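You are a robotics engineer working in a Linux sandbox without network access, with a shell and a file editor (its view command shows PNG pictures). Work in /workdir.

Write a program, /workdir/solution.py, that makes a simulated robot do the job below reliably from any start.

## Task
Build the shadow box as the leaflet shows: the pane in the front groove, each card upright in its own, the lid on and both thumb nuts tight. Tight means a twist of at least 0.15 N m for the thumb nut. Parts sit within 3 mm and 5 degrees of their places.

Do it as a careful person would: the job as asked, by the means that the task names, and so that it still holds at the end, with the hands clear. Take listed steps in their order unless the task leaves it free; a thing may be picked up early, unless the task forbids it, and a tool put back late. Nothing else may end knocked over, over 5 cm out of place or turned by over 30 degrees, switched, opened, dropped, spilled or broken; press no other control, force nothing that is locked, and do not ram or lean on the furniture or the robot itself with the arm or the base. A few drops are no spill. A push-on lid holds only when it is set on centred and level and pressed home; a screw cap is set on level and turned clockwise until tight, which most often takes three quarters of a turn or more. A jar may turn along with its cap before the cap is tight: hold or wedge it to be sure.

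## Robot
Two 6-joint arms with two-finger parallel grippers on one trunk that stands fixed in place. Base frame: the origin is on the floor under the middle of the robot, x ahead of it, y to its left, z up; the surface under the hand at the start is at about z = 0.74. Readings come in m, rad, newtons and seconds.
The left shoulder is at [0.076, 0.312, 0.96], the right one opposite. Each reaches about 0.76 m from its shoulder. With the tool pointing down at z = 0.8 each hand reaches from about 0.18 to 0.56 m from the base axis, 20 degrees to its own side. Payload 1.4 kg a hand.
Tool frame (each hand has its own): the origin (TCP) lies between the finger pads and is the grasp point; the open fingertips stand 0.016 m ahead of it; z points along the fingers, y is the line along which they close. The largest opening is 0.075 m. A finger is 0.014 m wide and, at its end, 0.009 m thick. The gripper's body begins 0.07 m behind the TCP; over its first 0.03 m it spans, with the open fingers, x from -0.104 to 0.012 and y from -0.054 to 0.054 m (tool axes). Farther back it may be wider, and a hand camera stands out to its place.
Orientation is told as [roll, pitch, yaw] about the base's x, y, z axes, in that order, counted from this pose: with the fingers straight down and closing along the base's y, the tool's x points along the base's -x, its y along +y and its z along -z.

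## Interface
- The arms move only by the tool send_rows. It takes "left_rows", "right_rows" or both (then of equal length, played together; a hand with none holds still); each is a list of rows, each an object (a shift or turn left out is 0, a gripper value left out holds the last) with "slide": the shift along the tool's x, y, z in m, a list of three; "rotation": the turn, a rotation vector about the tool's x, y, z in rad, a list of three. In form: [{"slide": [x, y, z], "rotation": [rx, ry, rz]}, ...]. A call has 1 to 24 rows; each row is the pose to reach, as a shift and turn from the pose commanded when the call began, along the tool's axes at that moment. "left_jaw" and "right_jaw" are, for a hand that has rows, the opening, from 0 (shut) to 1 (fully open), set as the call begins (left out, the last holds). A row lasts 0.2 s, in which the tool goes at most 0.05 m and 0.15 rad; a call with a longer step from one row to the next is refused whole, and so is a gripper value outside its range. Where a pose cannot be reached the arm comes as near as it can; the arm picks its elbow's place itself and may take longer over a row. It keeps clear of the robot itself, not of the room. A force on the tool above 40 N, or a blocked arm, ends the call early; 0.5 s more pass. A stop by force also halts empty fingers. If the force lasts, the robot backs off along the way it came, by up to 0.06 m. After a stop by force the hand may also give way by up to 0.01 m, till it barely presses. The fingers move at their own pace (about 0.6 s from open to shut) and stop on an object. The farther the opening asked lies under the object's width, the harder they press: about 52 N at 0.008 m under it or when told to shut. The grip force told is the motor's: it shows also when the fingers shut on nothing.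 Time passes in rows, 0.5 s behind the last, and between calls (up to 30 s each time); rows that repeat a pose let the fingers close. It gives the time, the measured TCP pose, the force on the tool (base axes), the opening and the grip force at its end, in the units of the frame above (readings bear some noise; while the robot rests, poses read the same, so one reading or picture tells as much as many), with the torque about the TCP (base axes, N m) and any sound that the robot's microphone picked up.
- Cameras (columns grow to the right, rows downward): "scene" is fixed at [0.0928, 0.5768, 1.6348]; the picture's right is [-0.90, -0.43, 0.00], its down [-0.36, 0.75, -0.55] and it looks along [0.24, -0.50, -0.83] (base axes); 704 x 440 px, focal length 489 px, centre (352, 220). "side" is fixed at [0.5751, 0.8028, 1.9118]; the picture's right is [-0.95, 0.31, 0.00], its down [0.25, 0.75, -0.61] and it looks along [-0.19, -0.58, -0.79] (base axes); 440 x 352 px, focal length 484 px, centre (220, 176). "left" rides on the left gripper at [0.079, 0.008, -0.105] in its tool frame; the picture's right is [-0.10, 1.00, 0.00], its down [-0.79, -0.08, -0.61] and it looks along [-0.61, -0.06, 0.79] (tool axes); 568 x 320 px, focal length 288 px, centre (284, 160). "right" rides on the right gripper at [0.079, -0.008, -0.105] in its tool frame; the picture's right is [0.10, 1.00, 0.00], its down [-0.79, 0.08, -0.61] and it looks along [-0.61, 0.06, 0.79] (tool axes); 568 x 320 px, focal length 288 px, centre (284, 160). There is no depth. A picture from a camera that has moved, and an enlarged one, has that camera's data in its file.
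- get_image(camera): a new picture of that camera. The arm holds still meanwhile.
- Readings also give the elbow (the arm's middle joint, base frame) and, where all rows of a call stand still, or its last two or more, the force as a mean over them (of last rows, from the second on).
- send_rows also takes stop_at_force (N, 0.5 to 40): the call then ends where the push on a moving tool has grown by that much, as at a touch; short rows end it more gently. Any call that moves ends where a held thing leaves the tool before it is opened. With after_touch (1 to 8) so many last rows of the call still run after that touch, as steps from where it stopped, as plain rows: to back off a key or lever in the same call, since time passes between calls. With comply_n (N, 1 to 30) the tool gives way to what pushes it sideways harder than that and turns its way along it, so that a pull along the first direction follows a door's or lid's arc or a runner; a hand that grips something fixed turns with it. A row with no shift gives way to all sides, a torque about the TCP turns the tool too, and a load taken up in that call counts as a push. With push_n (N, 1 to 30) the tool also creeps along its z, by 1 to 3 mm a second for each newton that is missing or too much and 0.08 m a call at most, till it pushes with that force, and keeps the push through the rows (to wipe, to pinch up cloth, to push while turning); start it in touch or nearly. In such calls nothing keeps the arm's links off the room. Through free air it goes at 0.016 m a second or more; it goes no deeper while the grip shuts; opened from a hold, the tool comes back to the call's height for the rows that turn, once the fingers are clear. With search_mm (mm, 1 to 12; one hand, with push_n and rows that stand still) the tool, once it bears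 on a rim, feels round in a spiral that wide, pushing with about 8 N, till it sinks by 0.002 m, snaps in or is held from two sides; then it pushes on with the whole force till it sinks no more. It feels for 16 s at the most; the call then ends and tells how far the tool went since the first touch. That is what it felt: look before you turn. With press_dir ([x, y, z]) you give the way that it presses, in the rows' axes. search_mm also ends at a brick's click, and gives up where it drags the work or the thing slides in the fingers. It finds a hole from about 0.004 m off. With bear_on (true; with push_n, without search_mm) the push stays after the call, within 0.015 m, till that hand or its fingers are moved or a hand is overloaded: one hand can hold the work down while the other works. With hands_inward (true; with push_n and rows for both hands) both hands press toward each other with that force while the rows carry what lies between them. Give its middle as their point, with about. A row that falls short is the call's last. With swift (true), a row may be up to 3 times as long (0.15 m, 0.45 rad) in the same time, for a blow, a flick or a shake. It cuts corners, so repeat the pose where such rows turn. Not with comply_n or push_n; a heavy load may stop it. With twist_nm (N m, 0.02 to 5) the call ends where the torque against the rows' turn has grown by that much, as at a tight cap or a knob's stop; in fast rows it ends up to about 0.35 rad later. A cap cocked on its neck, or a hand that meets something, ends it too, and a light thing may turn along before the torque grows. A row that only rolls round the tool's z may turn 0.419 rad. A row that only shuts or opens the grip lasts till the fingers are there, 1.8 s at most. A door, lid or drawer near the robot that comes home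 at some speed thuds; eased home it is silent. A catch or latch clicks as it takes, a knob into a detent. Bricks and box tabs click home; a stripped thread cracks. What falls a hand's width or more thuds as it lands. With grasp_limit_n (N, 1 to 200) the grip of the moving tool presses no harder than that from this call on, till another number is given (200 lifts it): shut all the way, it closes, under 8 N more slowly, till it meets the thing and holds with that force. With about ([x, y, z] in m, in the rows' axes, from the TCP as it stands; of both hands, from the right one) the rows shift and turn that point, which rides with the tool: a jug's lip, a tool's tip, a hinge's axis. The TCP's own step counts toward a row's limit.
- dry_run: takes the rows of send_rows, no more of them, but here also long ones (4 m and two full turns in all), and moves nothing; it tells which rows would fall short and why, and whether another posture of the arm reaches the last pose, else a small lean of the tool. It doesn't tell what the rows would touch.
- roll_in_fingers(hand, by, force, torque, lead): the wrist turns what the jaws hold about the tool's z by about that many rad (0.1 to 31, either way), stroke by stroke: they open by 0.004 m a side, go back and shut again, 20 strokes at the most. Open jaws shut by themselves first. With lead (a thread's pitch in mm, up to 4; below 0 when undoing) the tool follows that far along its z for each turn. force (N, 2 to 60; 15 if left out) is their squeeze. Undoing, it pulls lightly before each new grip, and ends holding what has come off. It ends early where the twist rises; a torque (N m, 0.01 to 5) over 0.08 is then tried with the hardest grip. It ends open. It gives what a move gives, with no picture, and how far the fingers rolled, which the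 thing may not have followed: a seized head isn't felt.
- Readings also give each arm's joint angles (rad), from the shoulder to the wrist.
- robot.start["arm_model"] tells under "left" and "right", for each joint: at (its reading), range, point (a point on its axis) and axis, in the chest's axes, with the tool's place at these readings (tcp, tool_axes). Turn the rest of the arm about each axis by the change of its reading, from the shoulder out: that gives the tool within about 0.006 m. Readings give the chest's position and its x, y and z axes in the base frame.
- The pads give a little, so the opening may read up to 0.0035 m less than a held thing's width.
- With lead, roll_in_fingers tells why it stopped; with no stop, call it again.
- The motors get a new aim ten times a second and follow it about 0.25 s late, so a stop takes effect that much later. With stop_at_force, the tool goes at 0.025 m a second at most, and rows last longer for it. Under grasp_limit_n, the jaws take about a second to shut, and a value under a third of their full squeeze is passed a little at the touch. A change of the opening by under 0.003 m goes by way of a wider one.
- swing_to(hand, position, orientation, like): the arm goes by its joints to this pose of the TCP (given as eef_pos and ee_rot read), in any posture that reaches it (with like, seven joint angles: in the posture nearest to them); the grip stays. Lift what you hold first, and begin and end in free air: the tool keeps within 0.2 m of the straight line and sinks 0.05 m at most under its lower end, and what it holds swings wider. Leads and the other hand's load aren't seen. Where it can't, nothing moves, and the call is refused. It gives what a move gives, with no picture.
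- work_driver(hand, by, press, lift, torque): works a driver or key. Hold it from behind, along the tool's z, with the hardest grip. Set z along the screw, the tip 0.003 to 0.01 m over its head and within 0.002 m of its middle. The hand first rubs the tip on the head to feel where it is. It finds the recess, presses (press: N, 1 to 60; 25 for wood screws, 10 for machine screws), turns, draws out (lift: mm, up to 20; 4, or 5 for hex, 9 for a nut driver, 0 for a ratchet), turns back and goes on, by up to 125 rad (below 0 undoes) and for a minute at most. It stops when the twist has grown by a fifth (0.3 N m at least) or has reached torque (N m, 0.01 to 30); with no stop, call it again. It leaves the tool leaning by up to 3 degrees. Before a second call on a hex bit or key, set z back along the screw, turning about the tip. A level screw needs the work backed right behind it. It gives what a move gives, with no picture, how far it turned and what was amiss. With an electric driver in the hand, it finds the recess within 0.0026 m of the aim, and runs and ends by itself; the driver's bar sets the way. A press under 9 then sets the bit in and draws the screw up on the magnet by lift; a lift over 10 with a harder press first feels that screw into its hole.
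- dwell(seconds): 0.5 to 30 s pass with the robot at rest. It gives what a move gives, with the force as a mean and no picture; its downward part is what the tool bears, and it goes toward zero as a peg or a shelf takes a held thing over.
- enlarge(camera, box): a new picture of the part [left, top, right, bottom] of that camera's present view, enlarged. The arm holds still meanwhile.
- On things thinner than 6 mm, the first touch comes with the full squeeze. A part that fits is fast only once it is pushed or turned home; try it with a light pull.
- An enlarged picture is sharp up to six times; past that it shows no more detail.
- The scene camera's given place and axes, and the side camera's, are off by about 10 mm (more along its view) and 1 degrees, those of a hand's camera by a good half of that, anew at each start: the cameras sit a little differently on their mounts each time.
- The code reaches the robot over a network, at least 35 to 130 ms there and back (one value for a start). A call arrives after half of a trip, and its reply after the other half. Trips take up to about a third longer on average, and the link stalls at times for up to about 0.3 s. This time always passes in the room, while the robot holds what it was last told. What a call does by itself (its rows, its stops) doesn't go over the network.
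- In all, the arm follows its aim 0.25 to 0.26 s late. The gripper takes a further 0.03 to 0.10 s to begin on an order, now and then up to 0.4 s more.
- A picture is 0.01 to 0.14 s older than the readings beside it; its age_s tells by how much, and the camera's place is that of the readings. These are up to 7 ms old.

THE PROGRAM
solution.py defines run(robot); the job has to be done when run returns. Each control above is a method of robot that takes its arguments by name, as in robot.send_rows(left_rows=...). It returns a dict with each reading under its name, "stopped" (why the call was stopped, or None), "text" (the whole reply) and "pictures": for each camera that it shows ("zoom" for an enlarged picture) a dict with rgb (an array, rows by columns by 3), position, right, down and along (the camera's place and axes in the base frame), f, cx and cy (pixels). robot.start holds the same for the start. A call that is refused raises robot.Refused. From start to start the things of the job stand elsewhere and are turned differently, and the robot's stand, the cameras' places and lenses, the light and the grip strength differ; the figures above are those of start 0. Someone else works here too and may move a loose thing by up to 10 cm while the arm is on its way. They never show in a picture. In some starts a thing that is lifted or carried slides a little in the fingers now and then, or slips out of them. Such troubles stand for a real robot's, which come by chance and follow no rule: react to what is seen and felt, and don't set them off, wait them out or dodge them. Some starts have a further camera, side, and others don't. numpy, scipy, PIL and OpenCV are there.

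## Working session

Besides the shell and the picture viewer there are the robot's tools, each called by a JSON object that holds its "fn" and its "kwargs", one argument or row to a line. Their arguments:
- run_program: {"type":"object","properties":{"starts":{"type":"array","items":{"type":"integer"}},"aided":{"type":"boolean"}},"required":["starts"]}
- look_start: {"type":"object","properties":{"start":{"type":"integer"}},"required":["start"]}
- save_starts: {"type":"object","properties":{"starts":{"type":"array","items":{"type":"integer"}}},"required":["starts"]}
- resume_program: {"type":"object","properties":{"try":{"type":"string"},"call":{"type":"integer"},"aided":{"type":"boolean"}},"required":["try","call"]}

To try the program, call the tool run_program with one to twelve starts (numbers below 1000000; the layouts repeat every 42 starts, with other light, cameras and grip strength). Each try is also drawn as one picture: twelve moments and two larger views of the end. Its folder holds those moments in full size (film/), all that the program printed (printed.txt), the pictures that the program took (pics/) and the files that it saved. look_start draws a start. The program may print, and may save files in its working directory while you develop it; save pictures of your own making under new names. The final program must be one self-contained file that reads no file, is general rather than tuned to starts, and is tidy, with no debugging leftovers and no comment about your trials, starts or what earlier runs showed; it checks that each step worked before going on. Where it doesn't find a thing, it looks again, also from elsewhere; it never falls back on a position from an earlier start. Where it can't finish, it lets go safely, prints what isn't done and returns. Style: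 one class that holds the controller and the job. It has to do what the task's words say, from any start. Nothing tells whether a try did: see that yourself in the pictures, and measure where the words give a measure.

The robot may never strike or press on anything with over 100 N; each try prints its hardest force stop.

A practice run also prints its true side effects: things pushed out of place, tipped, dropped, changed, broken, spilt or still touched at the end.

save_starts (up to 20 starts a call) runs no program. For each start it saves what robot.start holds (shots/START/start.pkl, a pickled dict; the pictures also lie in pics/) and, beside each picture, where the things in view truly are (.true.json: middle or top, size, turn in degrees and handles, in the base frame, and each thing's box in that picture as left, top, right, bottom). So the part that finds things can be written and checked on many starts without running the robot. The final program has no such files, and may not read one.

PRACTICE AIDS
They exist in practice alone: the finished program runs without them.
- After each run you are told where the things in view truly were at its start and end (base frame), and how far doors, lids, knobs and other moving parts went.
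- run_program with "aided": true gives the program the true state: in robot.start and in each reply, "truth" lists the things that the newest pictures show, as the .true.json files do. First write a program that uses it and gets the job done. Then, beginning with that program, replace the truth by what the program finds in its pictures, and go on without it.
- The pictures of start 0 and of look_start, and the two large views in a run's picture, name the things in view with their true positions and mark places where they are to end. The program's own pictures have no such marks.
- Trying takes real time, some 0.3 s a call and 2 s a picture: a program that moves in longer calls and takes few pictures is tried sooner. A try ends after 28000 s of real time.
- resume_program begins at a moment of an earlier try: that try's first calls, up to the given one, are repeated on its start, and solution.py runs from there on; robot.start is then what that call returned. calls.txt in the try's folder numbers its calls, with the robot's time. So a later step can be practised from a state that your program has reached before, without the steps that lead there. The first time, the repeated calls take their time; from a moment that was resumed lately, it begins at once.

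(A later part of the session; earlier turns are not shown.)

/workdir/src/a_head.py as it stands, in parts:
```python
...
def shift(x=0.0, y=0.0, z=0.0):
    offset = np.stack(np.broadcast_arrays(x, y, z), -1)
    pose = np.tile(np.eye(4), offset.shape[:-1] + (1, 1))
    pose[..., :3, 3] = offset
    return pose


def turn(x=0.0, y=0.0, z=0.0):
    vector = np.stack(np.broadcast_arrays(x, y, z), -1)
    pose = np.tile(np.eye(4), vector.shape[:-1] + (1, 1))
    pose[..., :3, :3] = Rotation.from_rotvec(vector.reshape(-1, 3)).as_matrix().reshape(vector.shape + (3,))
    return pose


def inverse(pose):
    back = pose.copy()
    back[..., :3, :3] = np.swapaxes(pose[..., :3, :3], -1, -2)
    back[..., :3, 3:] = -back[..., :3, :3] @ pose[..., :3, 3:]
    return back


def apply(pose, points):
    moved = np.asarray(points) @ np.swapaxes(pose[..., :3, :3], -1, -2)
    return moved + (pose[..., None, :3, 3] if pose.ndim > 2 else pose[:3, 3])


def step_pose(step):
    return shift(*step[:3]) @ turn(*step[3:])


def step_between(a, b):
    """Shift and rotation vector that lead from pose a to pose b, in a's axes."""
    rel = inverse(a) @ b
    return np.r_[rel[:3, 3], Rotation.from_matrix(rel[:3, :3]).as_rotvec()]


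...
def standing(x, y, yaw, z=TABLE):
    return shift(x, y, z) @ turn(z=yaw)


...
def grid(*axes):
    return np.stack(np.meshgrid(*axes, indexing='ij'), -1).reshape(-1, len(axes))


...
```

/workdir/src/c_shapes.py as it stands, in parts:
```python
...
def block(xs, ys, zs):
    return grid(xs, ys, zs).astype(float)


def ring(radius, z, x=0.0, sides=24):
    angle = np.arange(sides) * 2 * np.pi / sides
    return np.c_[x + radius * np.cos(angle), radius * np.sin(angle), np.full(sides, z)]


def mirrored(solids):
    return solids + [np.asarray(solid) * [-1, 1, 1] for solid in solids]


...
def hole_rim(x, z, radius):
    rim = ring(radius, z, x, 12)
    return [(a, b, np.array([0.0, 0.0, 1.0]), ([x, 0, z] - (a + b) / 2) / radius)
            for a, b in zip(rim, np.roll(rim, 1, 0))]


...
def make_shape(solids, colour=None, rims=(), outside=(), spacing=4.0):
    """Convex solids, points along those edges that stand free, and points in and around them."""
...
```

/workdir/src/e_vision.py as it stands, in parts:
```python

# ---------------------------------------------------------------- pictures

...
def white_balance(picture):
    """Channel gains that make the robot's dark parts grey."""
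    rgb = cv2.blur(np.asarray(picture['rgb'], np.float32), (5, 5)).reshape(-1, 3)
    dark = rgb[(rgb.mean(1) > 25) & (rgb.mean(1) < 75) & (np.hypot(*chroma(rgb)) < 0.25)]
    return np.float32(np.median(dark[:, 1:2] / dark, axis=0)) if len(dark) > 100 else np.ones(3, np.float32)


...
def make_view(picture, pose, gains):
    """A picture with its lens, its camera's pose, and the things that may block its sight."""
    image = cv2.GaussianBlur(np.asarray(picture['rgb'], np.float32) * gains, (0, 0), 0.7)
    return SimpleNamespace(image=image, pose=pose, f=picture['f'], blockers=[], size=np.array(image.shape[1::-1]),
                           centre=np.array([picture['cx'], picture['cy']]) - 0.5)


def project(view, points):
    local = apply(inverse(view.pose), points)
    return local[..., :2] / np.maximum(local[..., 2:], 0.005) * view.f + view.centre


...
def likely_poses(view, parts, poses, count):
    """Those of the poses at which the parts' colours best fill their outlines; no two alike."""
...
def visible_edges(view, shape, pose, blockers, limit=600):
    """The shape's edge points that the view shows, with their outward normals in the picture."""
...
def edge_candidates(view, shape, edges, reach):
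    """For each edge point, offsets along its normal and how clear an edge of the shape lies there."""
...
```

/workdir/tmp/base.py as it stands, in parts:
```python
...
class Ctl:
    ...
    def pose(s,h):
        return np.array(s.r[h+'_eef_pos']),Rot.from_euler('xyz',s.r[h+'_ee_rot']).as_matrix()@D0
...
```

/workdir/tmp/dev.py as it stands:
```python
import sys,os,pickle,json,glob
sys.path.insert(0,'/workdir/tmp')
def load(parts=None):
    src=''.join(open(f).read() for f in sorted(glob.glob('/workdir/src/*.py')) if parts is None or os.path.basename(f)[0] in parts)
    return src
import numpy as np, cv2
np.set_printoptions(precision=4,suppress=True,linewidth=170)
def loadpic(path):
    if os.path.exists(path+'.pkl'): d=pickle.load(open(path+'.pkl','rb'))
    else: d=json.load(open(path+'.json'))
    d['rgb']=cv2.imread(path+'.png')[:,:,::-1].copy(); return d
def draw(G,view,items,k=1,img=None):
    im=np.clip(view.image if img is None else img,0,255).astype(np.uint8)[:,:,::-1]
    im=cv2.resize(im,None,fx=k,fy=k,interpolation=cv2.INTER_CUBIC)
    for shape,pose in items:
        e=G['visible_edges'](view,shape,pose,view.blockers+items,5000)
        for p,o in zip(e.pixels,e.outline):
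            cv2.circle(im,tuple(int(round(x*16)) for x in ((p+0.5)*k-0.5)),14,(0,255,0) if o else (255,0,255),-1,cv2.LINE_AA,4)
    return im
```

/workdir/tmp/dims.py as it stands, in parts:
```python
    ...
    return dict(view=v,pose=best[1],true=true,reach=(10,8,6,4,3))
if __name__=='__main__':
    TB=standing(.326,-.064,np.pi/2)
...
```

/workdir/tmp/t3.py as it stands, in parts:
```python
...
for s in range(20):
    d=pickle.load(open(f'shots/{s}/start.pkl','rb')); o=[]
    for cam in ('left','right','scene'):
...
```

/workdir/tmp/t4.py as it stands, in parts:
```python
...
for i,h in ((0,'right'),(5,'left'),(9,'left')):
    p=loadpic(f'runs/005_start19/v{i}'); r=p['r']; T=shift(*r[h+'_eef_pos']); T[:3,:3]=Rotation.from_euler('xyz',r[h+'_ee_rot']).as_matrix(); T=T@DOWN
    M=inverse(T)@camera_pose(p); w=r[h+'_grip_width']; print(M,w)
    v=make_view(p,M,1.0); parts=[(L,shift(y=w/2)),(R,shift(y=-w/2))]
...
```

View /workdir/tmp/a.png

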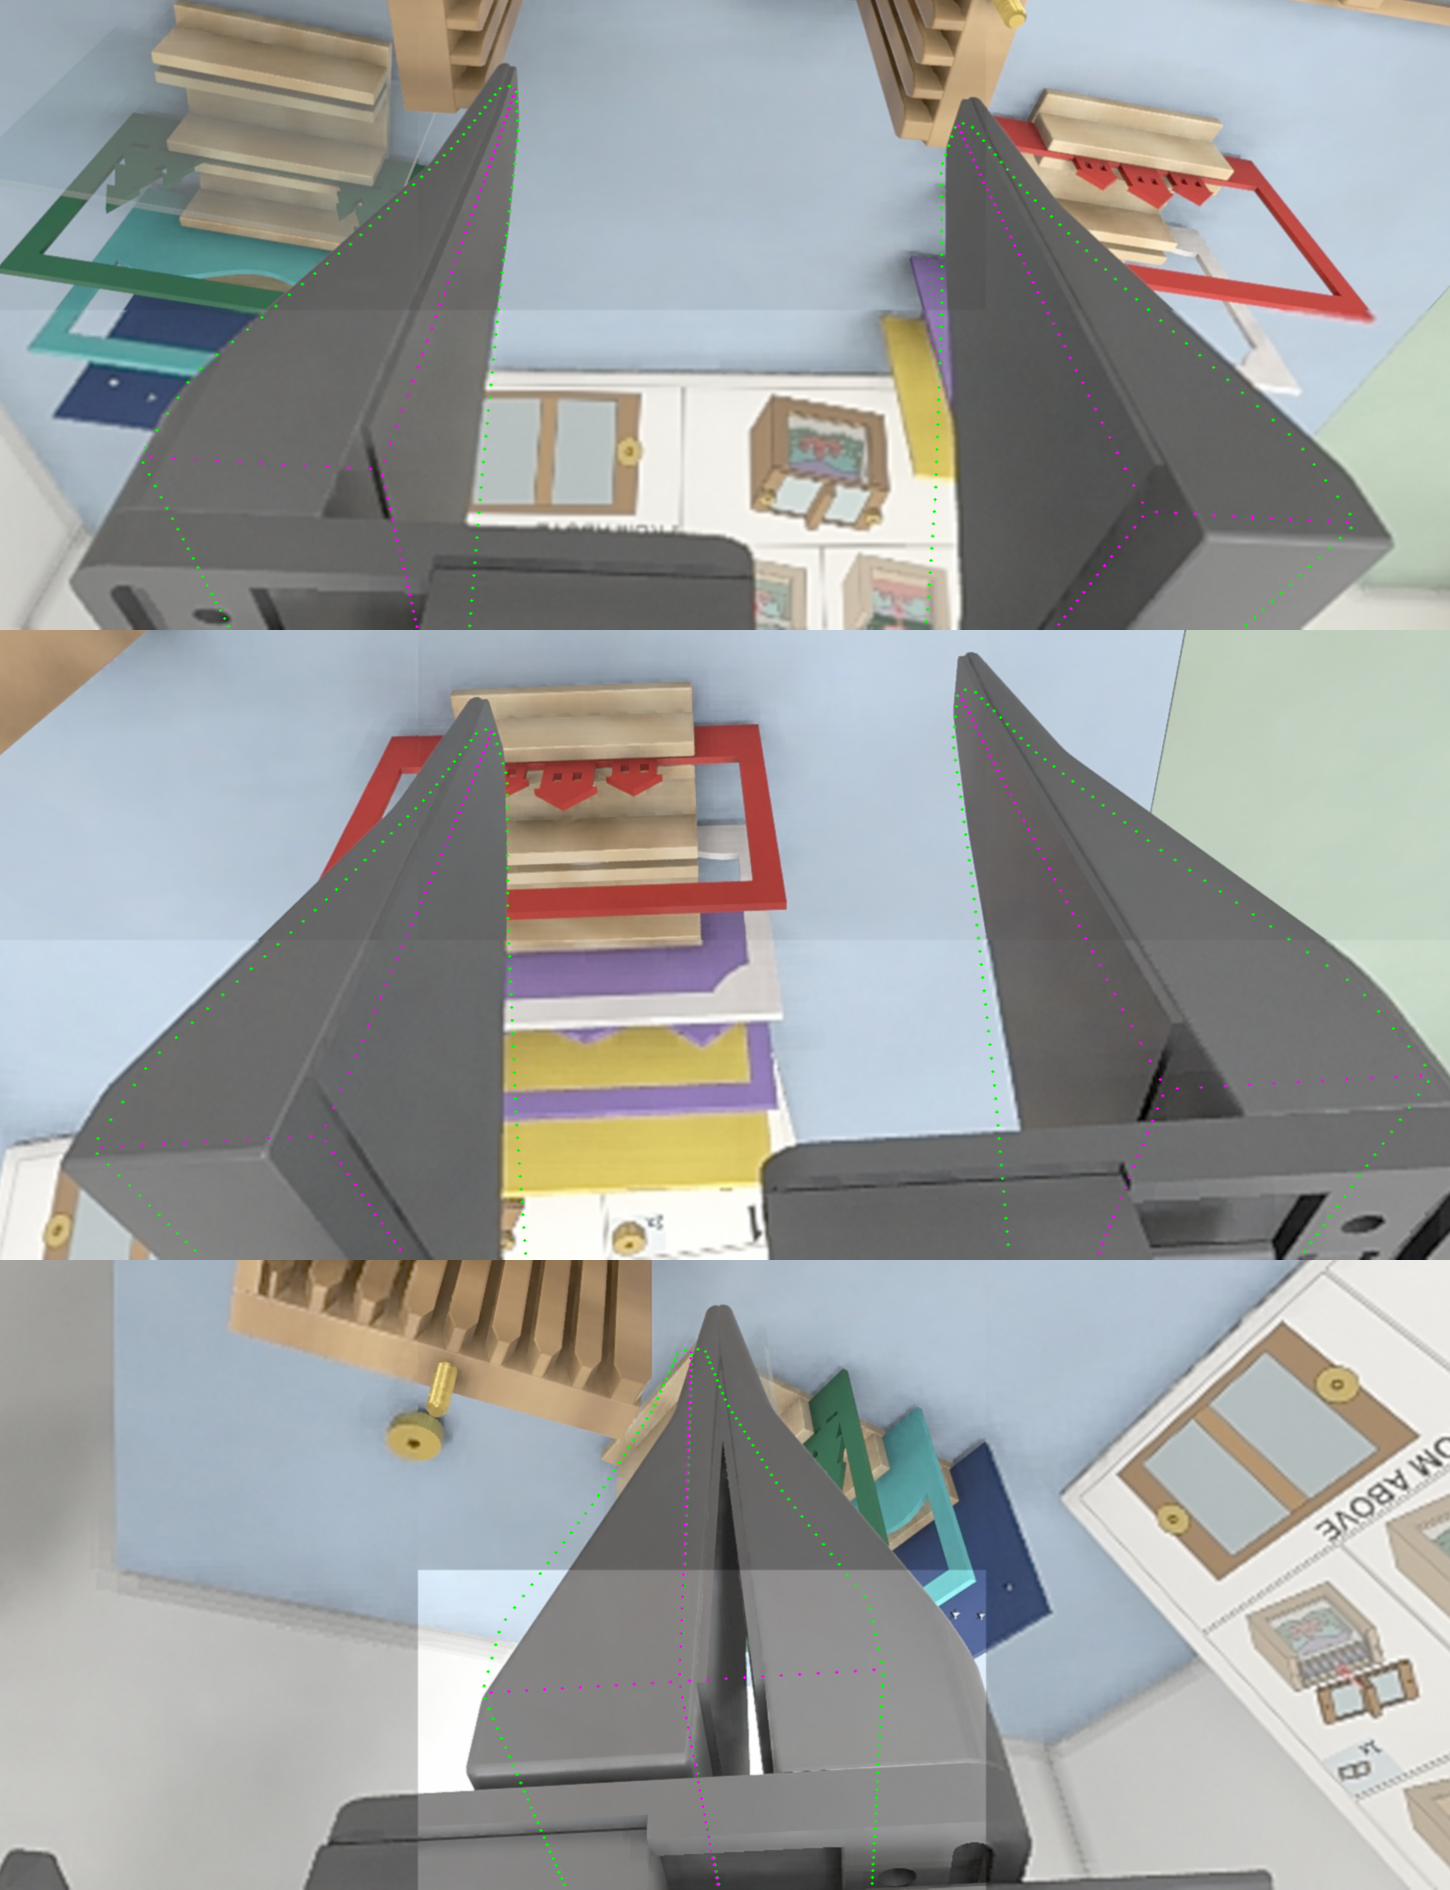

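```bash
cd /workdir && cat > tmp/fing.py <<'E'
from dev import *
exec(load('abce'))
G=globals()
from scipy.optimize import least_squares
from scipy.sparse import lil_matrix
def finger(S):
    sec=[block((xm,xp),(0,t),(z,)) for z,xp,xm,t in S]
    return [np.vstack(p) for p in zip(sec,sec[1:])]
DARK=(0.01,0,0.15,0.15,-30,120)
def tool(r,h):
    T=shift(*r[h+'_eef_pos']); T[:3,:3]=Rotation.from_euler('xyz',r[h+'_ee_rot']).as_matrix(); return T@DOWN
def nominal(h):
    M=shift(0.0792,-SIDE[h]*0.0078,-0.1044); s=SIDE[h]
    M[:3,:3]=Rotation.from_matrix(np.array([[0.0985*s,0.995,0],[-0.787,0.078*s,-0.612],[-0.6092,0.0602*s,0.7907]]).T).as_matrix(); return M
if __name__=='__main__':
  S=np.array([(16,6,-4,2.2),(-4,7,-19,6.3),(-25,8,-40,15),(-47,10,-66,24),(-60,11,-85,24.)])
  obs=[]
  for i,h,g in ((0,'right',39),(5,'left',38),(9,'left',38)):
    p=loadpic(f'runs/005_start19/v{i}'); obs.append(dict(v=make_view(p,nominal(h),1.0),w=p['r'][h+'_grip_width']-0.0001,g=g,k=3))
  for s in range(20):
    d=pickle.load(open(f'shots/{s}/start.pkl','rb'))
    for j,h in enumerate(SIDE):
        p=d['pictures'][h]; obs.append(dict(v=make_view(p,nominal(h),white_balance(p)),w=0.075,g=2*s+j,k=1))
  def parts(S,w):
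    so=finger(S); L=make_shape(so,DARK,spacing=1.5); R=make_shape([x*[1,-1,1] for x in so],DARK,spacing=1.5)
    for sh in (L,R):
        k=sh.points[:,2]>-0.056; sh.sharp[:]=False
        for a in ('points','along','first','second','sharp'): setattr(sh,a,getattr(sh,a)[k])
    return L,R
  P={}; sig=[.004]*3+[.5*DEG]*3
  L,R=parts(S,0)
  for o in obs[3:]:
    pa=[(L,shift(y=o['w']/2)),(R,shift(y=-o['w']/2))]
    c=likely_poses(o['v'],pa,shift(*(grid(*[np.arange(-12,13,2)]*3).T*MM)),1)[0]
    P[o['g']]=fit([o['v']],pa,c,sig,(12,8,6,4),np.eye(4)).pose
  for it in range(5):
    L,R=parts(S,0); data=[]
    for o in obs:
        for sh,sg in ((L,1),(R,-1)):
            T=P[o['g']]@shift(y=sg*o['w']/2); e=visible_edges(o['v'],sh,T,[(L,P[o['g']]@shift(y=o['w']/2)),(R,P[o['g']]@shift(y=-o['w']/2))])
            re=(6,4,3,2,2)[it]*(2 if o['k']==3 else 1); off,cl=edge_candidates(o['v'],sh,e,re); m=cl/(1+(off/re)**2); b=m.argmax(1); ok=m.max(1)>0.5; off=off[np.arange(len(b)),b]
            X=e.points/MM*[1,sg,1]; z=X[:,2]; f=lambda S,c:np.interp(-z,-S[:,0],S[:,c])
            u=(X[:,0]-f(S,2))/(f(S,1)-f(S,2)); t=X[:,1]/f(S,3); kz=np.interp(-z,-S[:,0],np.arange(len(S)))
            data.append((o,sg,u[ok],t[ok],kz[ok],(e.pixels+off[:,None]*e.normal)[ok],e.normal[ok]))
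    n=S.size; x0=np.r_[S.ravel(),np.concatenate([step_between(np.eye(4),P[g])/sig for g in range(40)])]
    S0=S.copy()
    def res(x):
        S=x[:n].reshape(-1,4); out=[(S-S0).ravel()*0.2,[(S[0,0]-16)*100],x[n:]*1.5]
        T=[step_pose(x[n+6*g:][:6]*sig) for g in range(40)]
        for o,sg,u,t,kz,U,N in data:
            f=lambda c:np.interp(kz,np.arange(len(S)),S[:,c])
            X=np.c_[f(2)+u*(f(1)-f(2)),sg*(t*f(3)+o['w']*500),f(0)]*MM
            r=((project(o['v'],apply(T[o['g']],X))-U)*N).sum(1)*(0.6 if o['k']==3 else 1)
            out.append(np.sign(r)*np.sqrt(2*0.16*np.log1p(r*r/0.16/2)))
        return np.concatenate(out)
    sp=lil_matrix((len(res(x0)),len(x0))); sp[:,:n]=1; 
    for j in range(240): sp[n+1+j,n+j]=1
    a=n+241
    for d in data: sp[a:a+len(d[2]),n+6*d[0]['g']:n+6*d[0]['g']+6]=1; a+=len(d[2])
    s=least_squares(res,x0,jac_sparsity=sp,max_nfev=25,x_scale='jac'); S=s.x[:n].reshape(-1,4); E=s.x[n:].reshape(40,6)*sig
    P={g:step_pose(E[g]) for g in range(40)}
    print(np.round(S,1).tolist(),np.median(abs(s.fun[n+241:])),'mean',E.mean(0)*1e3,'std',E.std(0)*1e3)
  pickle.dump((S,P),open('tmp/fing.pkl','wb'))
  print(np.round(E*1e3,1)[::4])
  ims=[]; L,R=parts(S,0)
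  for o in obs[:3]:
    v=o['v']; v.image=255*(v.image/255)**0.6
    ims.append(draw(G,v,[(L,P[o['g']]@shift(y=o['w']/2)),(R,P[o['g']]@shift(y=-o['w']/2))])[330:900,150:1600])
  cv2.imwrite('tmp/a.png',np.vstack(ims))
E
time python tmp/fing.py
```

```text
[[16.0, 5.2, -6.1, 2.5], [-12.1, 7.2, -29.2, 6.2], [-30.1, 8.2, -38.9, 12.3], [-52.0, 9.6, -52.7, 19.9], [-60.5, 14.7, -85.0, 17.0]] 0.19936612757481476 mean [ 0.0373  0.4513 -1.4925 -0.59   -0.0794 -0.3501] std [4.7681 3.3716 5.7818 5.0558 4.2306 2.9354]
[[16.0, 5.2, -6.8, 2.6], [-12.9, 7.2, -27.9, 6.2], [-28.6, 7.8, -37.4, 12.1], [-50.6, 8.9, -52.8, 20.1], [-60.6, 13.9, -85.2, 17.9]] 0.17125328898088288 mean [-0.0076  0.4312 -1.3305 -0.5451  0.1778 -0.7405] std [4.8029 3.3736 6.0088 4.9712 5.0544 2.935 ]
[[16.0, 5.2, -6.8, 2.6], [-13.1, 7.3, -28.2, 6.2], [-28.5, 7.8, -37.3, 12.2], [-49.6, 8.6, -52.1, 20.0], [-60.9, 14.0, -85.1, 17.9]] 0.1662426049026527 mean [-0.0049  0.4301 -1.3756 -0.5426  0.0582 -0.7571] std [4.8008 3.3737 6.0065 4.9499 4.9854 2.9107]
[[16.0, 5.2, -6.9, 2.6], [-13.1, 7.3, -28.1, 6.2], [-28.9, 7.9, -37.5, 12.1], [-49.3, 8.8, -51.9, 19.6], [-61.7, 14.2, -85.0, 18.0]] 0.16038931405949586 mean [ 0.0054  0.4292 -1.368  -0.5532  0.0745 -0.7891] std [4.8024 3.3704 6.0053 5.0374 5.1389 2.986 ]
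[[16.0, 5.2, -6.9, 2.6], [-13.1, 7.3, -28.1, 6.2], [-29.0, 8.0, -37.6, 12.0], [-49.0, 8.9, -51.6, 19.4], [-61.9, 14.1, -84.9, 18.2]] 0.15877848501478475 mean [ 0.0046  0.4279 -1.3683 -0.5798  0.0812 -0.825 ] std [4.803  3.371  6.0079 5.105  5.1809 3.0268]
[[ -1.7  -3.8 -12.    5.9  -1.2  -2.6]
 [ -6.6  -1.1   5.1   1.3  -2.1  -3. ]
 [ -7.7   2.7   4.9  -0.6  -6.6   0.4]
 [  5.9  -0.6   2.5  -1.3   9.8   3.8]
 [-10.2  -0.6   7.7  12.7  -9.6  -5.4]
 [ -2.2  -5.2   0.3   2.4  -3.9   0.8]
 [  7.3  -2.4 -10.6   6.   11.4  -1.4]
 [ -1.1  -2.3   0.1   0.8  -1.5  -5. ]
 [ -1.5  -3.3  -5.   -5.5  -3.3   0.5]
 [  0.5   0.3  -3.5  -1.5  -4.4  -3.7]]
real	1m13.677s
user	1m13.008s
sys	0m0.537s
```

View /workdir/tmp/a.png

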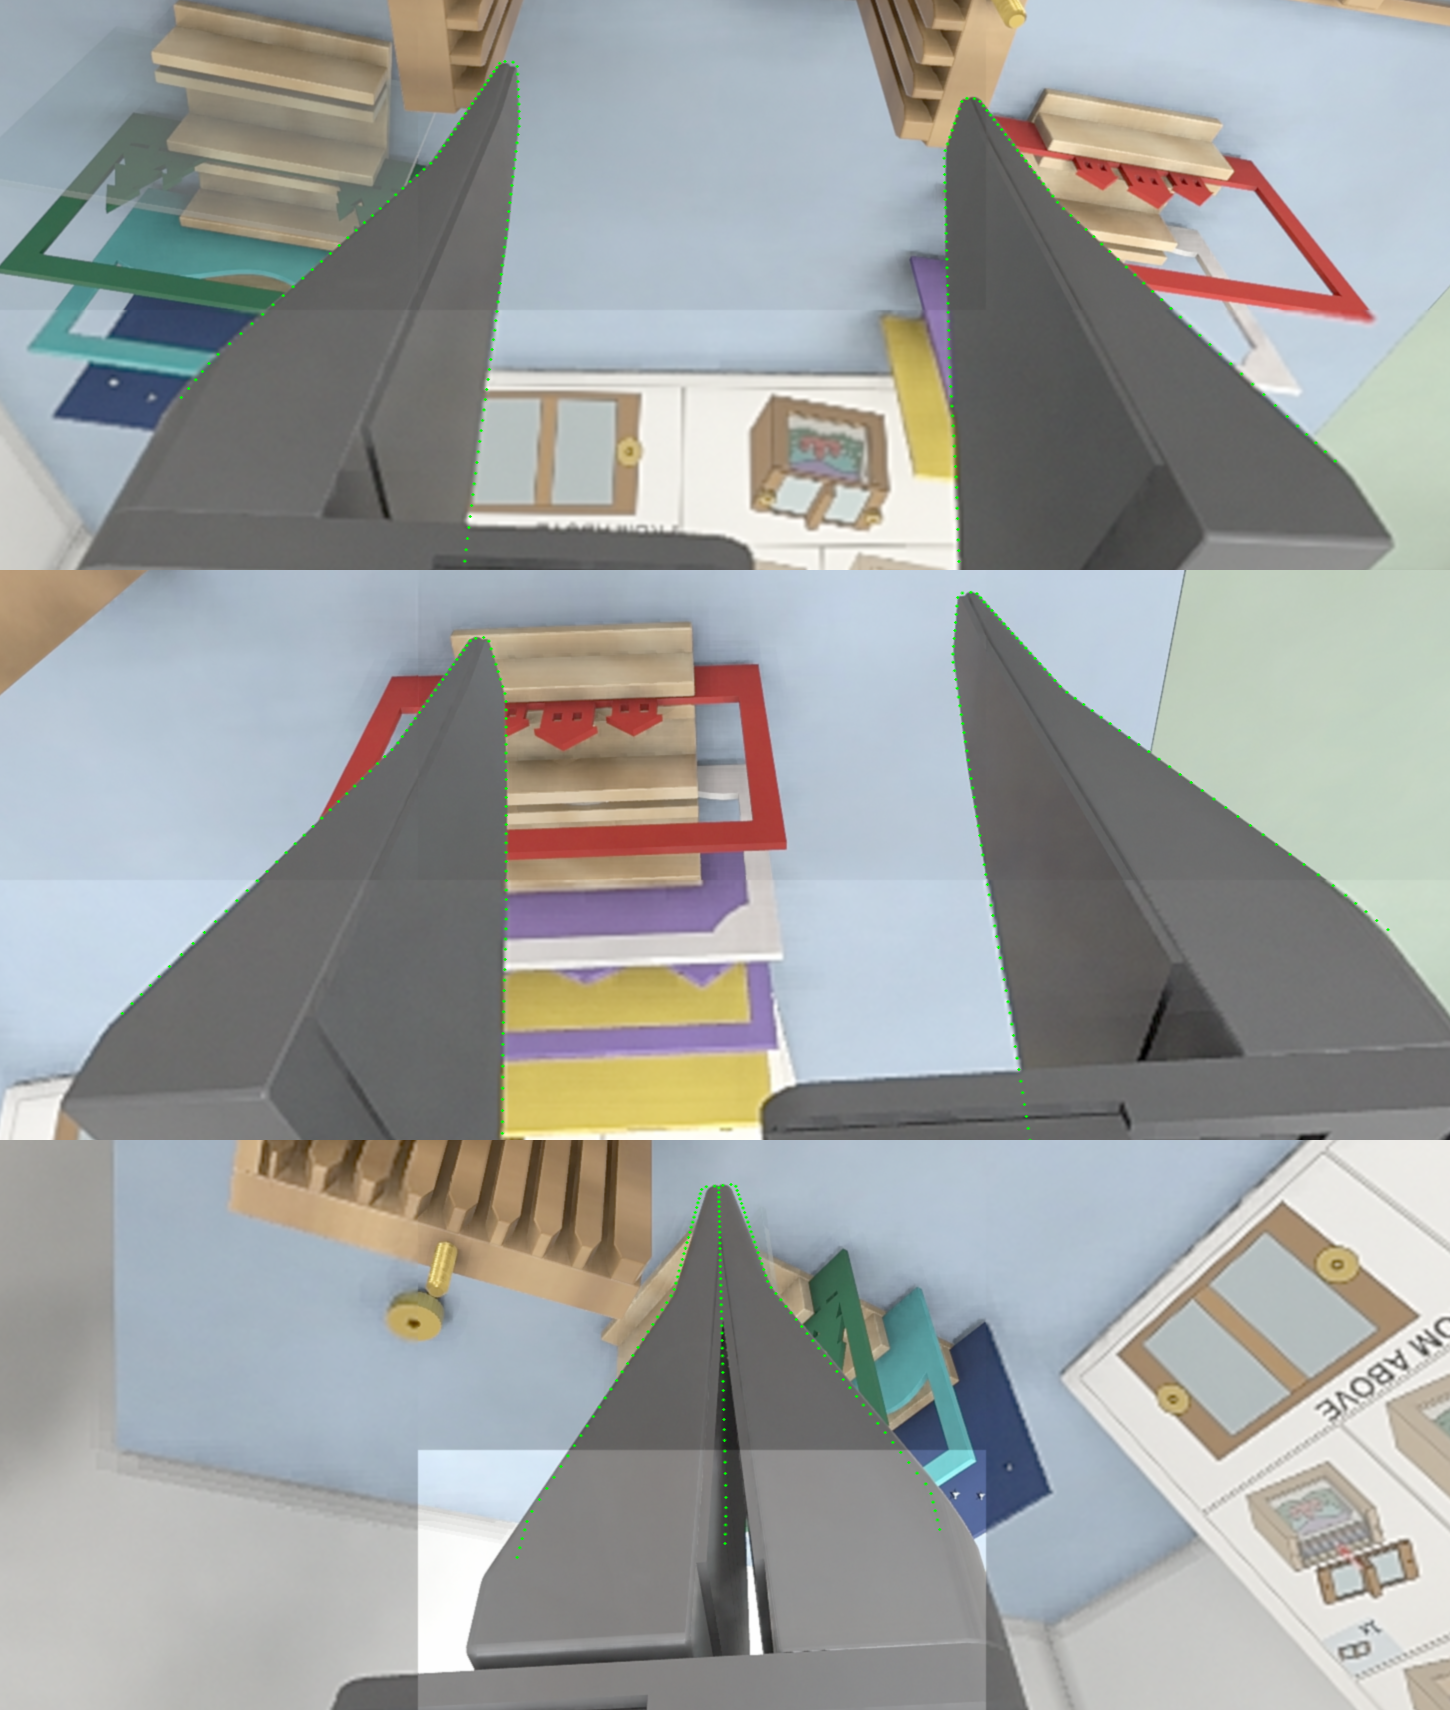

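```bash
cd /workdir && cat > src/d_parts.py <<'E'


# ---------------------------------------------------------------- the parts and the hand

# A colour: log red/green, log blue/green, their spread along and across that way, darkest, brightest.
WOOD = (0.28, -0.40, 0.24, 0.085, -20, 300)
PALE_WOOD = (0.16, -0.26, 0.17, 0.07, 30, 300)
BRASS = (0.17, -0.76, 0.33, 0.11, 30, 300)
BLACK = (0.01, 0.0, 0.15, 0.15, -30, 120)
MAT = (-0.12, 0.11, 0.07, 0.04, 50, 300)

# From the back groove to the front one: colour (none: clear), whether it is only a frame above its foot.
SHEETS = {
    'backing': ((0.13, -0.90, 0.40, 0.13, 20, 300), False),
    'sky': ((-0.27, 0.49, 0.22, 0.11, -20, 150), False),
    'mountain': ((0.20, 0.50, 0.24, 0.14, 10, 300), True),
    'hill': ((-0.70, 0.02, 0.35, 0.11, 10, 300), True),
    'village': ((1.15, -0.07, 0.60, 0.17, 0, 300), True),
    'fir': ((-0.62, -0.29, 0.38, 0.14, -20, 200), True),
    'snow': ((0.02, -0.01, 0.07, 0.06, 95, 300), True),
    'pane': (None, False),
}
BOX_TOP, BOX_FLOOR, STUD_X, STUD_TOP = 117.0, 16.0, 80.0, 134.0
LID_THICK, LID_TOP, NUT_HIGH, SHEET_HIGH, HOLDER_BASE = 6.0, 26.0, 14.0, 100.0, 6.0
GROOVES = 42.0 - 12.0 * np.arange(8)
SLOTS = (-72.0, -24.0, 24.0, 72.0)


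def box_shape():
    half = [np.vstack([block((71, 89), (-56, 56), (BOX_FLOOR, BOX_TOP - 5)), block((73.5, 89), (-56, 56), (BOX_TOP,))])]
    for near, far in zip(np.r_[GROOVES + 2, -56], np.r_[50.3, GROOVES - 2]):
        half.append(np.vstack([block((64.7, 71), (near, far), (BOX_FLOOR, BOX_TOP - 5)),
                               block((64.7, 73.5), (near + 2.55, far - 2.55), (BOX_TOP,))]))
    return make_shape(mirrored(half) + [block((-89, 89), (-56, 56), (0, BOX_FLOOR)),
                                        block((-73.5, 73.5), (50.3, 56), (BOX_FLOOR, BOX_TOP)),
                                        block((-64.7, 64.7), (-56, -50.2), (BOX_FLOOR, 22.4))], WOOD)


def studs_shape():
    stud = np.vstack([ring(3, BOX_TOP, STUD_X, 12), ring(3, STUD_TOP - 1, STUD_X, 12), ring(2, STUD_TOP, STUD_X, 12)])
    return make_shape(mirrored([stud]), BRASS, spacing=3.0)


def lid_shape():
    bars = mirrored([block((66, 89), (-56, 56), (0, LID_THICK))])
    bars += [block((-66, 66), (48.2 * side, 56 * side), (0, LID_THICK)) for side in (-1, 1)]
    around = np.vstack([grid((-100, 100), (-30, 0, 30), (0,)), grid((-60, -20, 20, 60), (-68, 68), (0,)),
                        grid((-50, -35, 35, 50), (-30, -10, 10, 30), (3,))])
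    return make_shape(bars + [block((-8, 8), (-46.7, 46.7), (LID_THICK, LID_TOP))], WOOD,
                      hole_rim(STUD_X, LID_THICK, 4) + hole_rim(-STUD_X, LID_THICK, 4), around)


def holder_shape():
    rails = [block((-45, 45), (y + 2 * side, y + 8 * side), (HOLDER_BASE, 28)) for y in SLOTS for side in (-1, 1)]
    return make_shape([block((-45, 45), (-90, 90), (0, HOLDER_BASE))] + rails, PALE_WOOD)


def nut_shape():
    return make_shape([np.vstack([ring(13, 0), ring(13, NUT_HIGH)])], BRASS, outside=ring(26, 7, sides=40))


def sheet_shape(colour, frame):
    thick = (-1.5, 1.5)
    if not frame:
        return make_shape([block((-70, 70), thick, (0, SHEET_HIGH))], colour, spacing=3.0)
    bars = mirrored([block((60, 70), thick, (0, SHEET_HIGH))])
    return make_shape(bars + [block((-60, 60), thick, z) for z in ((0, 20), (90, SHEET_HIGH))], colour, spacing=3.0)


def finger_shape(side):
    cuts = [block(x, (0, side * thick), (z,)) for z, x, thick in (
        (16, (-6.9, 5.2), 2.6), (-13.1, (-28.1, 7.3), 6.2), (-29, (-37.6, 8), 12), (-49, (-51.6, 8.9), 19.4),
        (-56, (-70, 9.3), 21.5), (-70, (-100, 10), 21.5))]
    return make_shape([np.vstack(pair) for pair in zip(cuts, cuts[1:])], BLACK, spacing=2.0)


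SHAPES = {name: sheet_shape(*look) for name, look in SHEETS.items()}
SHAPES.update(box=box_shape(), studs=studs_shape(), lid=lid_shape(), holder=holder_shape(), nut=nut_shape())
FINGERS = {side: finger_shape(side) for side in (-1, 1)}
PALM = make_shape([block((-104, 12), (-58, 58), (-100, -65))], BLACK)


def fingers(opening):
    return [(shape, shift(y=side * opening / 2)) for side, shape in FINGERS.items()]
E
cat > tmp/t5.py <<'E'
from dev import *
import time
exec(load('abcde'))
from fing import nominal,tool
G=globals()
S,P=pickle.load(open('tmp/fing.pkl','rb'))
out={}; ims=[]
parts=[(SHAPES['box'],np.eye(4)),(SHAPES['studs'],np.eye(4))]
for s in (2,6,9,19):
  for j,h in enumerate(SIDE):
    M=inverse(P[2*s+j])@nominal(h); out[s,h]=[]; sh=[]
    for i in range(14):
        p=loadpic(f'runs/008_start{s}/{h}{i}'); T=tool(p['r'],h); v=make_view(p,T@M,white_balance(p))
        v.blockers=[(a,T@o) for a,o in fingers(0.075)]+[(PALM,T)]
        t=p['truth']['box frame']; B=standing(*t['centre'][:2],t['yaw']*DEG)
        t0=time.time()
        g=grid(np.arange(-54,55,6)*MM,np.arange(-54,55,6)*MM,np.arange(-8,9,4)*DEG)
        C=likely_poses(v,parts[:1],shift(g[:,0],g[:,1])@B@turn(z=g[:,2]),2); t1=time.time()
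        r=max((fit([v],parts,c,[.02]*3+[.08]*3,(14,10,7,5,3,2)) for c in C),key=lambda r:r.count)
        out[s,h].append(dict(q=np.delete(p['r'][h+'_joint angles'],2),T=T,M=M,B=B,r=r,true=B@inverse(r.pose)@T,cmd=p['r']['cmd']))
        sh.append(round(float(r.share),2))
        if s==6 and i%2==0: ims.append(draw(G,v,[(a,r.pose@o) for a,o in parts]))
    print(s,h,sh,round(t1-t0,2),round(time.time()-t1,2))
pickle.dump(out,open('tmp/kin.pkl','wb'))
cv2.imwrite('tmp/a.png',np.vstack([np.hstack(ims[i*3:i*3+3]) for i in range(4)]))
for k in ((6,'left'),(6,'right')):
  for o in out[k]:
    print(k,np.round(o['q'],2),np.round((o['true'][:3,3]-o['T'][:3,3])*1e3,1),np.round(Rotation.from_matrix(o['true'][:3,:3]@o['T'][:3,:3].T).as_rotvec()/DEG,1),round(o['r'].share,2))
E
time python tmp/t5.py
```

```text
2 left [0.56, 0.82, 0.84, 0.52, 0.64, 0.86, 0.53, 0.48, 0.72, 0.67, 0.69, 0.77, 0.72, 0.77] 0.03 0.36
2 right [0.48, 0.8, 0.49, 0.45, 0.82, 0.58, 0.56, 0.48, 0.36, 0.53, 0.39, 0.44, 0.52, 0.35] 0.05 0.41
6 left [0.48, 0.4, 0.52, 0.57, 0.56, 0.78, 0.65, 0.45, 0.78, 0.4, 0.68, 0.5, 0.69, 0.39] 0.05 0.49
6 right [0.58, 0.35, 0.74, 0.7, 0.38, 0.41, 0.67, 0.59, 0.79, 0.52, 0.79, 0.83, 0.44, 0.51] 0.06 0.54
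9 left [0.67, 0.66, 0.58, 0.64, 0.47, 0.46, 0.47, 0.35, 0.46, 0.75, 0.61, 0.54, 0.51, 0.5] 0.05 0.4
9 right [0.58, 0.49, 0.57, 0.62, 0.33, 0.75, 0.67, 0.47, 0.45, 0.81, 0.73, 0.6, 0.77, 0.45] 0.05 0.54
19 left [0.59, 0.53, 0.44, 0.53, 0.39, 0.38, 0.66, 0.41, 0.49, 0.47, 0.45, 0.65, 0.84, 0.51] 0.05 0.51
19 right [0.52, 0.38, 0.55, 0.53, 0.43, 0.4, 0.51, 0.5, 0.75, 0.72, 0.38, 0.62, 0.69, 0.76] 0.05 0.36
(6, 'left') [ 0.39 -0.17  1.96  1.1   1.14 -1.53] [-8.2 13.8 -5.5] [-3.   0.3  3.3] 0.48
(6, 'left') [ 0.25  0.2   1.6   1.31  1.05 -1.03] [-16.4  33.3  -3. ] [-2.3  0.3  5.2] 0.4
(6, 'left') [ 0.58  0.3   1.48  1.28  1.27 -0.82] [-15.3   8.   12.4] [0.3 0.7 5. ] 0.52
(6, 'left') [ 0.76  0.33  1.45  1.15  1.67 -0.45] [-19.2   6.    8.3] [-1.3 -0.1  4.8] 0.57
(6, 'left') [ 0.6   0.44  1.21  1.34  1.42 -0.21] [-23.1   9.2  11.1] [-1.5 -1.4  4.3] 0.56
(6, 'left') [0.9  0.03 1.88 0.9  1.81 0.66] [-7.6 -0.3 -0.8] [-2.7  1.2  3.3] 0.78
(6, 'left') [0.84 0.5  1.14 1.32 1.62 1.11] [-14.4  -3.2  -2.1] [-1.7 -1.3  4. ] 0.65
(6, 'left') [0.48 0.05 1.66 1.24 1.21 1.39] [-32.2   6.7  24.1] [-2.  -1.   8.2] 0.45
(6, 'left') [1.01 0.6  0.97 1.4  1.69 0.85] [-7.6 -1.3 -1.4] [-1.9  1.4  4. ] 0.78
(6, 'left') [ 0.77 -0.05  1.95  0.87  1.58 -0.03] [-44.7  -5.2   8.7] [ 1.1 -1.9  6. ] 0.4
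(6, 'left') [ 0.5  -0.1   1.79  1.11  1.31 -0.42] [-5.6  1.2  3.8] [-1.7  1.7  3.6] 0.68
(6, 'left') [ 0.56  0.66  0.99  1.41  1.33 -0.48] [-5.2  6.   2.7] [-0.3  0.5  3.7] 0.5
(6, 'left') [ 1.14  0.62  1.17  1.42  2.02 -0.97] [-8.   4.8 -6.7] [-2.6  0.1  4.2] 0.69
(6, 'left') [ 0.33  0.55  1.23  1.21  1.15 -1.05] [-26.   34.3   4. ] [-3.2 -0.8 10.6] 0.39
(6, 'right') [ 0.13  0.04  1.94  1.15  1.09 -1.9 ] [1.4 5.  6.4] [-3.3 -1.2  2.6] 0.58
(6, 'right') [ 0.87  0.26  1.67  1.04  1.72 -1.47] [-13.3 -21.3   4.5] [ 4.1 -3.3 -0.9] 0.35
(6, 'right') [ 0.33  0.07  1.77  0.99  1.3  -1.14] [ 1.  -0.8  0.5] [-1.9 -1.4  2.1] 0.74
(6, 'right') [ 0.44  0.32  1.45  1.18  1.31 -0.75] [ 1.4 -1.3 -0.8] [-1.4 -1.8  2. ] 0.7
(6, 'right') [ 0.71 -0.02  1.83  1.09  1.5  -0.05] [ 12.9 -41.8  -0.4] [ 3.4 -0.3  7.9] 0.38
(6, 'right') [0.61 0.55 1.2  1.44 1.43 0.75] [-22.8   5.   16.6] [-2.2 -2.9  1.8] 0.41
(6, 'right') [0.69 0.38 1.44 1.04 1.52 1.43] [ 1.9 -1.7  0.7] [-1.5  0.1  2.4] 0.67
(6, 'right') [0.48 0.11 1.78 1.13 1.29 1.58] [ 8.6  7.7 12.5] [-3.   4.1  0.6] 0.59
(6, 'right') [0.45 0.06 1.8  1.06 1.26 1.4 ] [-3.5  1.6 -3.1] [-2.2 -2.2  2.1] 0.79
(6, 'right') [1.03 0.14 1.52 1.35 1.85 0.46] [-10.9 -11.1  -0.4] [-0.6 -3.4  3.9] 0.52
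(6, 'right') [ 0.49  0.07  1.8   1.06  1.27 -0.73] [ 1.1 -0.8 -1.1] [-1.5 -1.9  2.1] 0.79
(6, 'right') [ 1.08  0.58  1.3   1.4   1.94 -0.96] [2.8 6.5 0.9] [-1.3 -0.8  2.5] 0.83
(6, 'right') [ 0.96  0.37  1.51  1.26  1.82 -1.31] [  1.1 -10.3   0.9] [ 0.8 -2.3  6.5] 0.44
(6, 'right') [ 0.39  0.3   1.6   1.09  1.13 -1.61] [ 1.4 -9.5  3.9] [ 0.1 -1.5  1.7] 0.51
real	1m4.121s
user	1m2.265s
sys	0m1.905s
```

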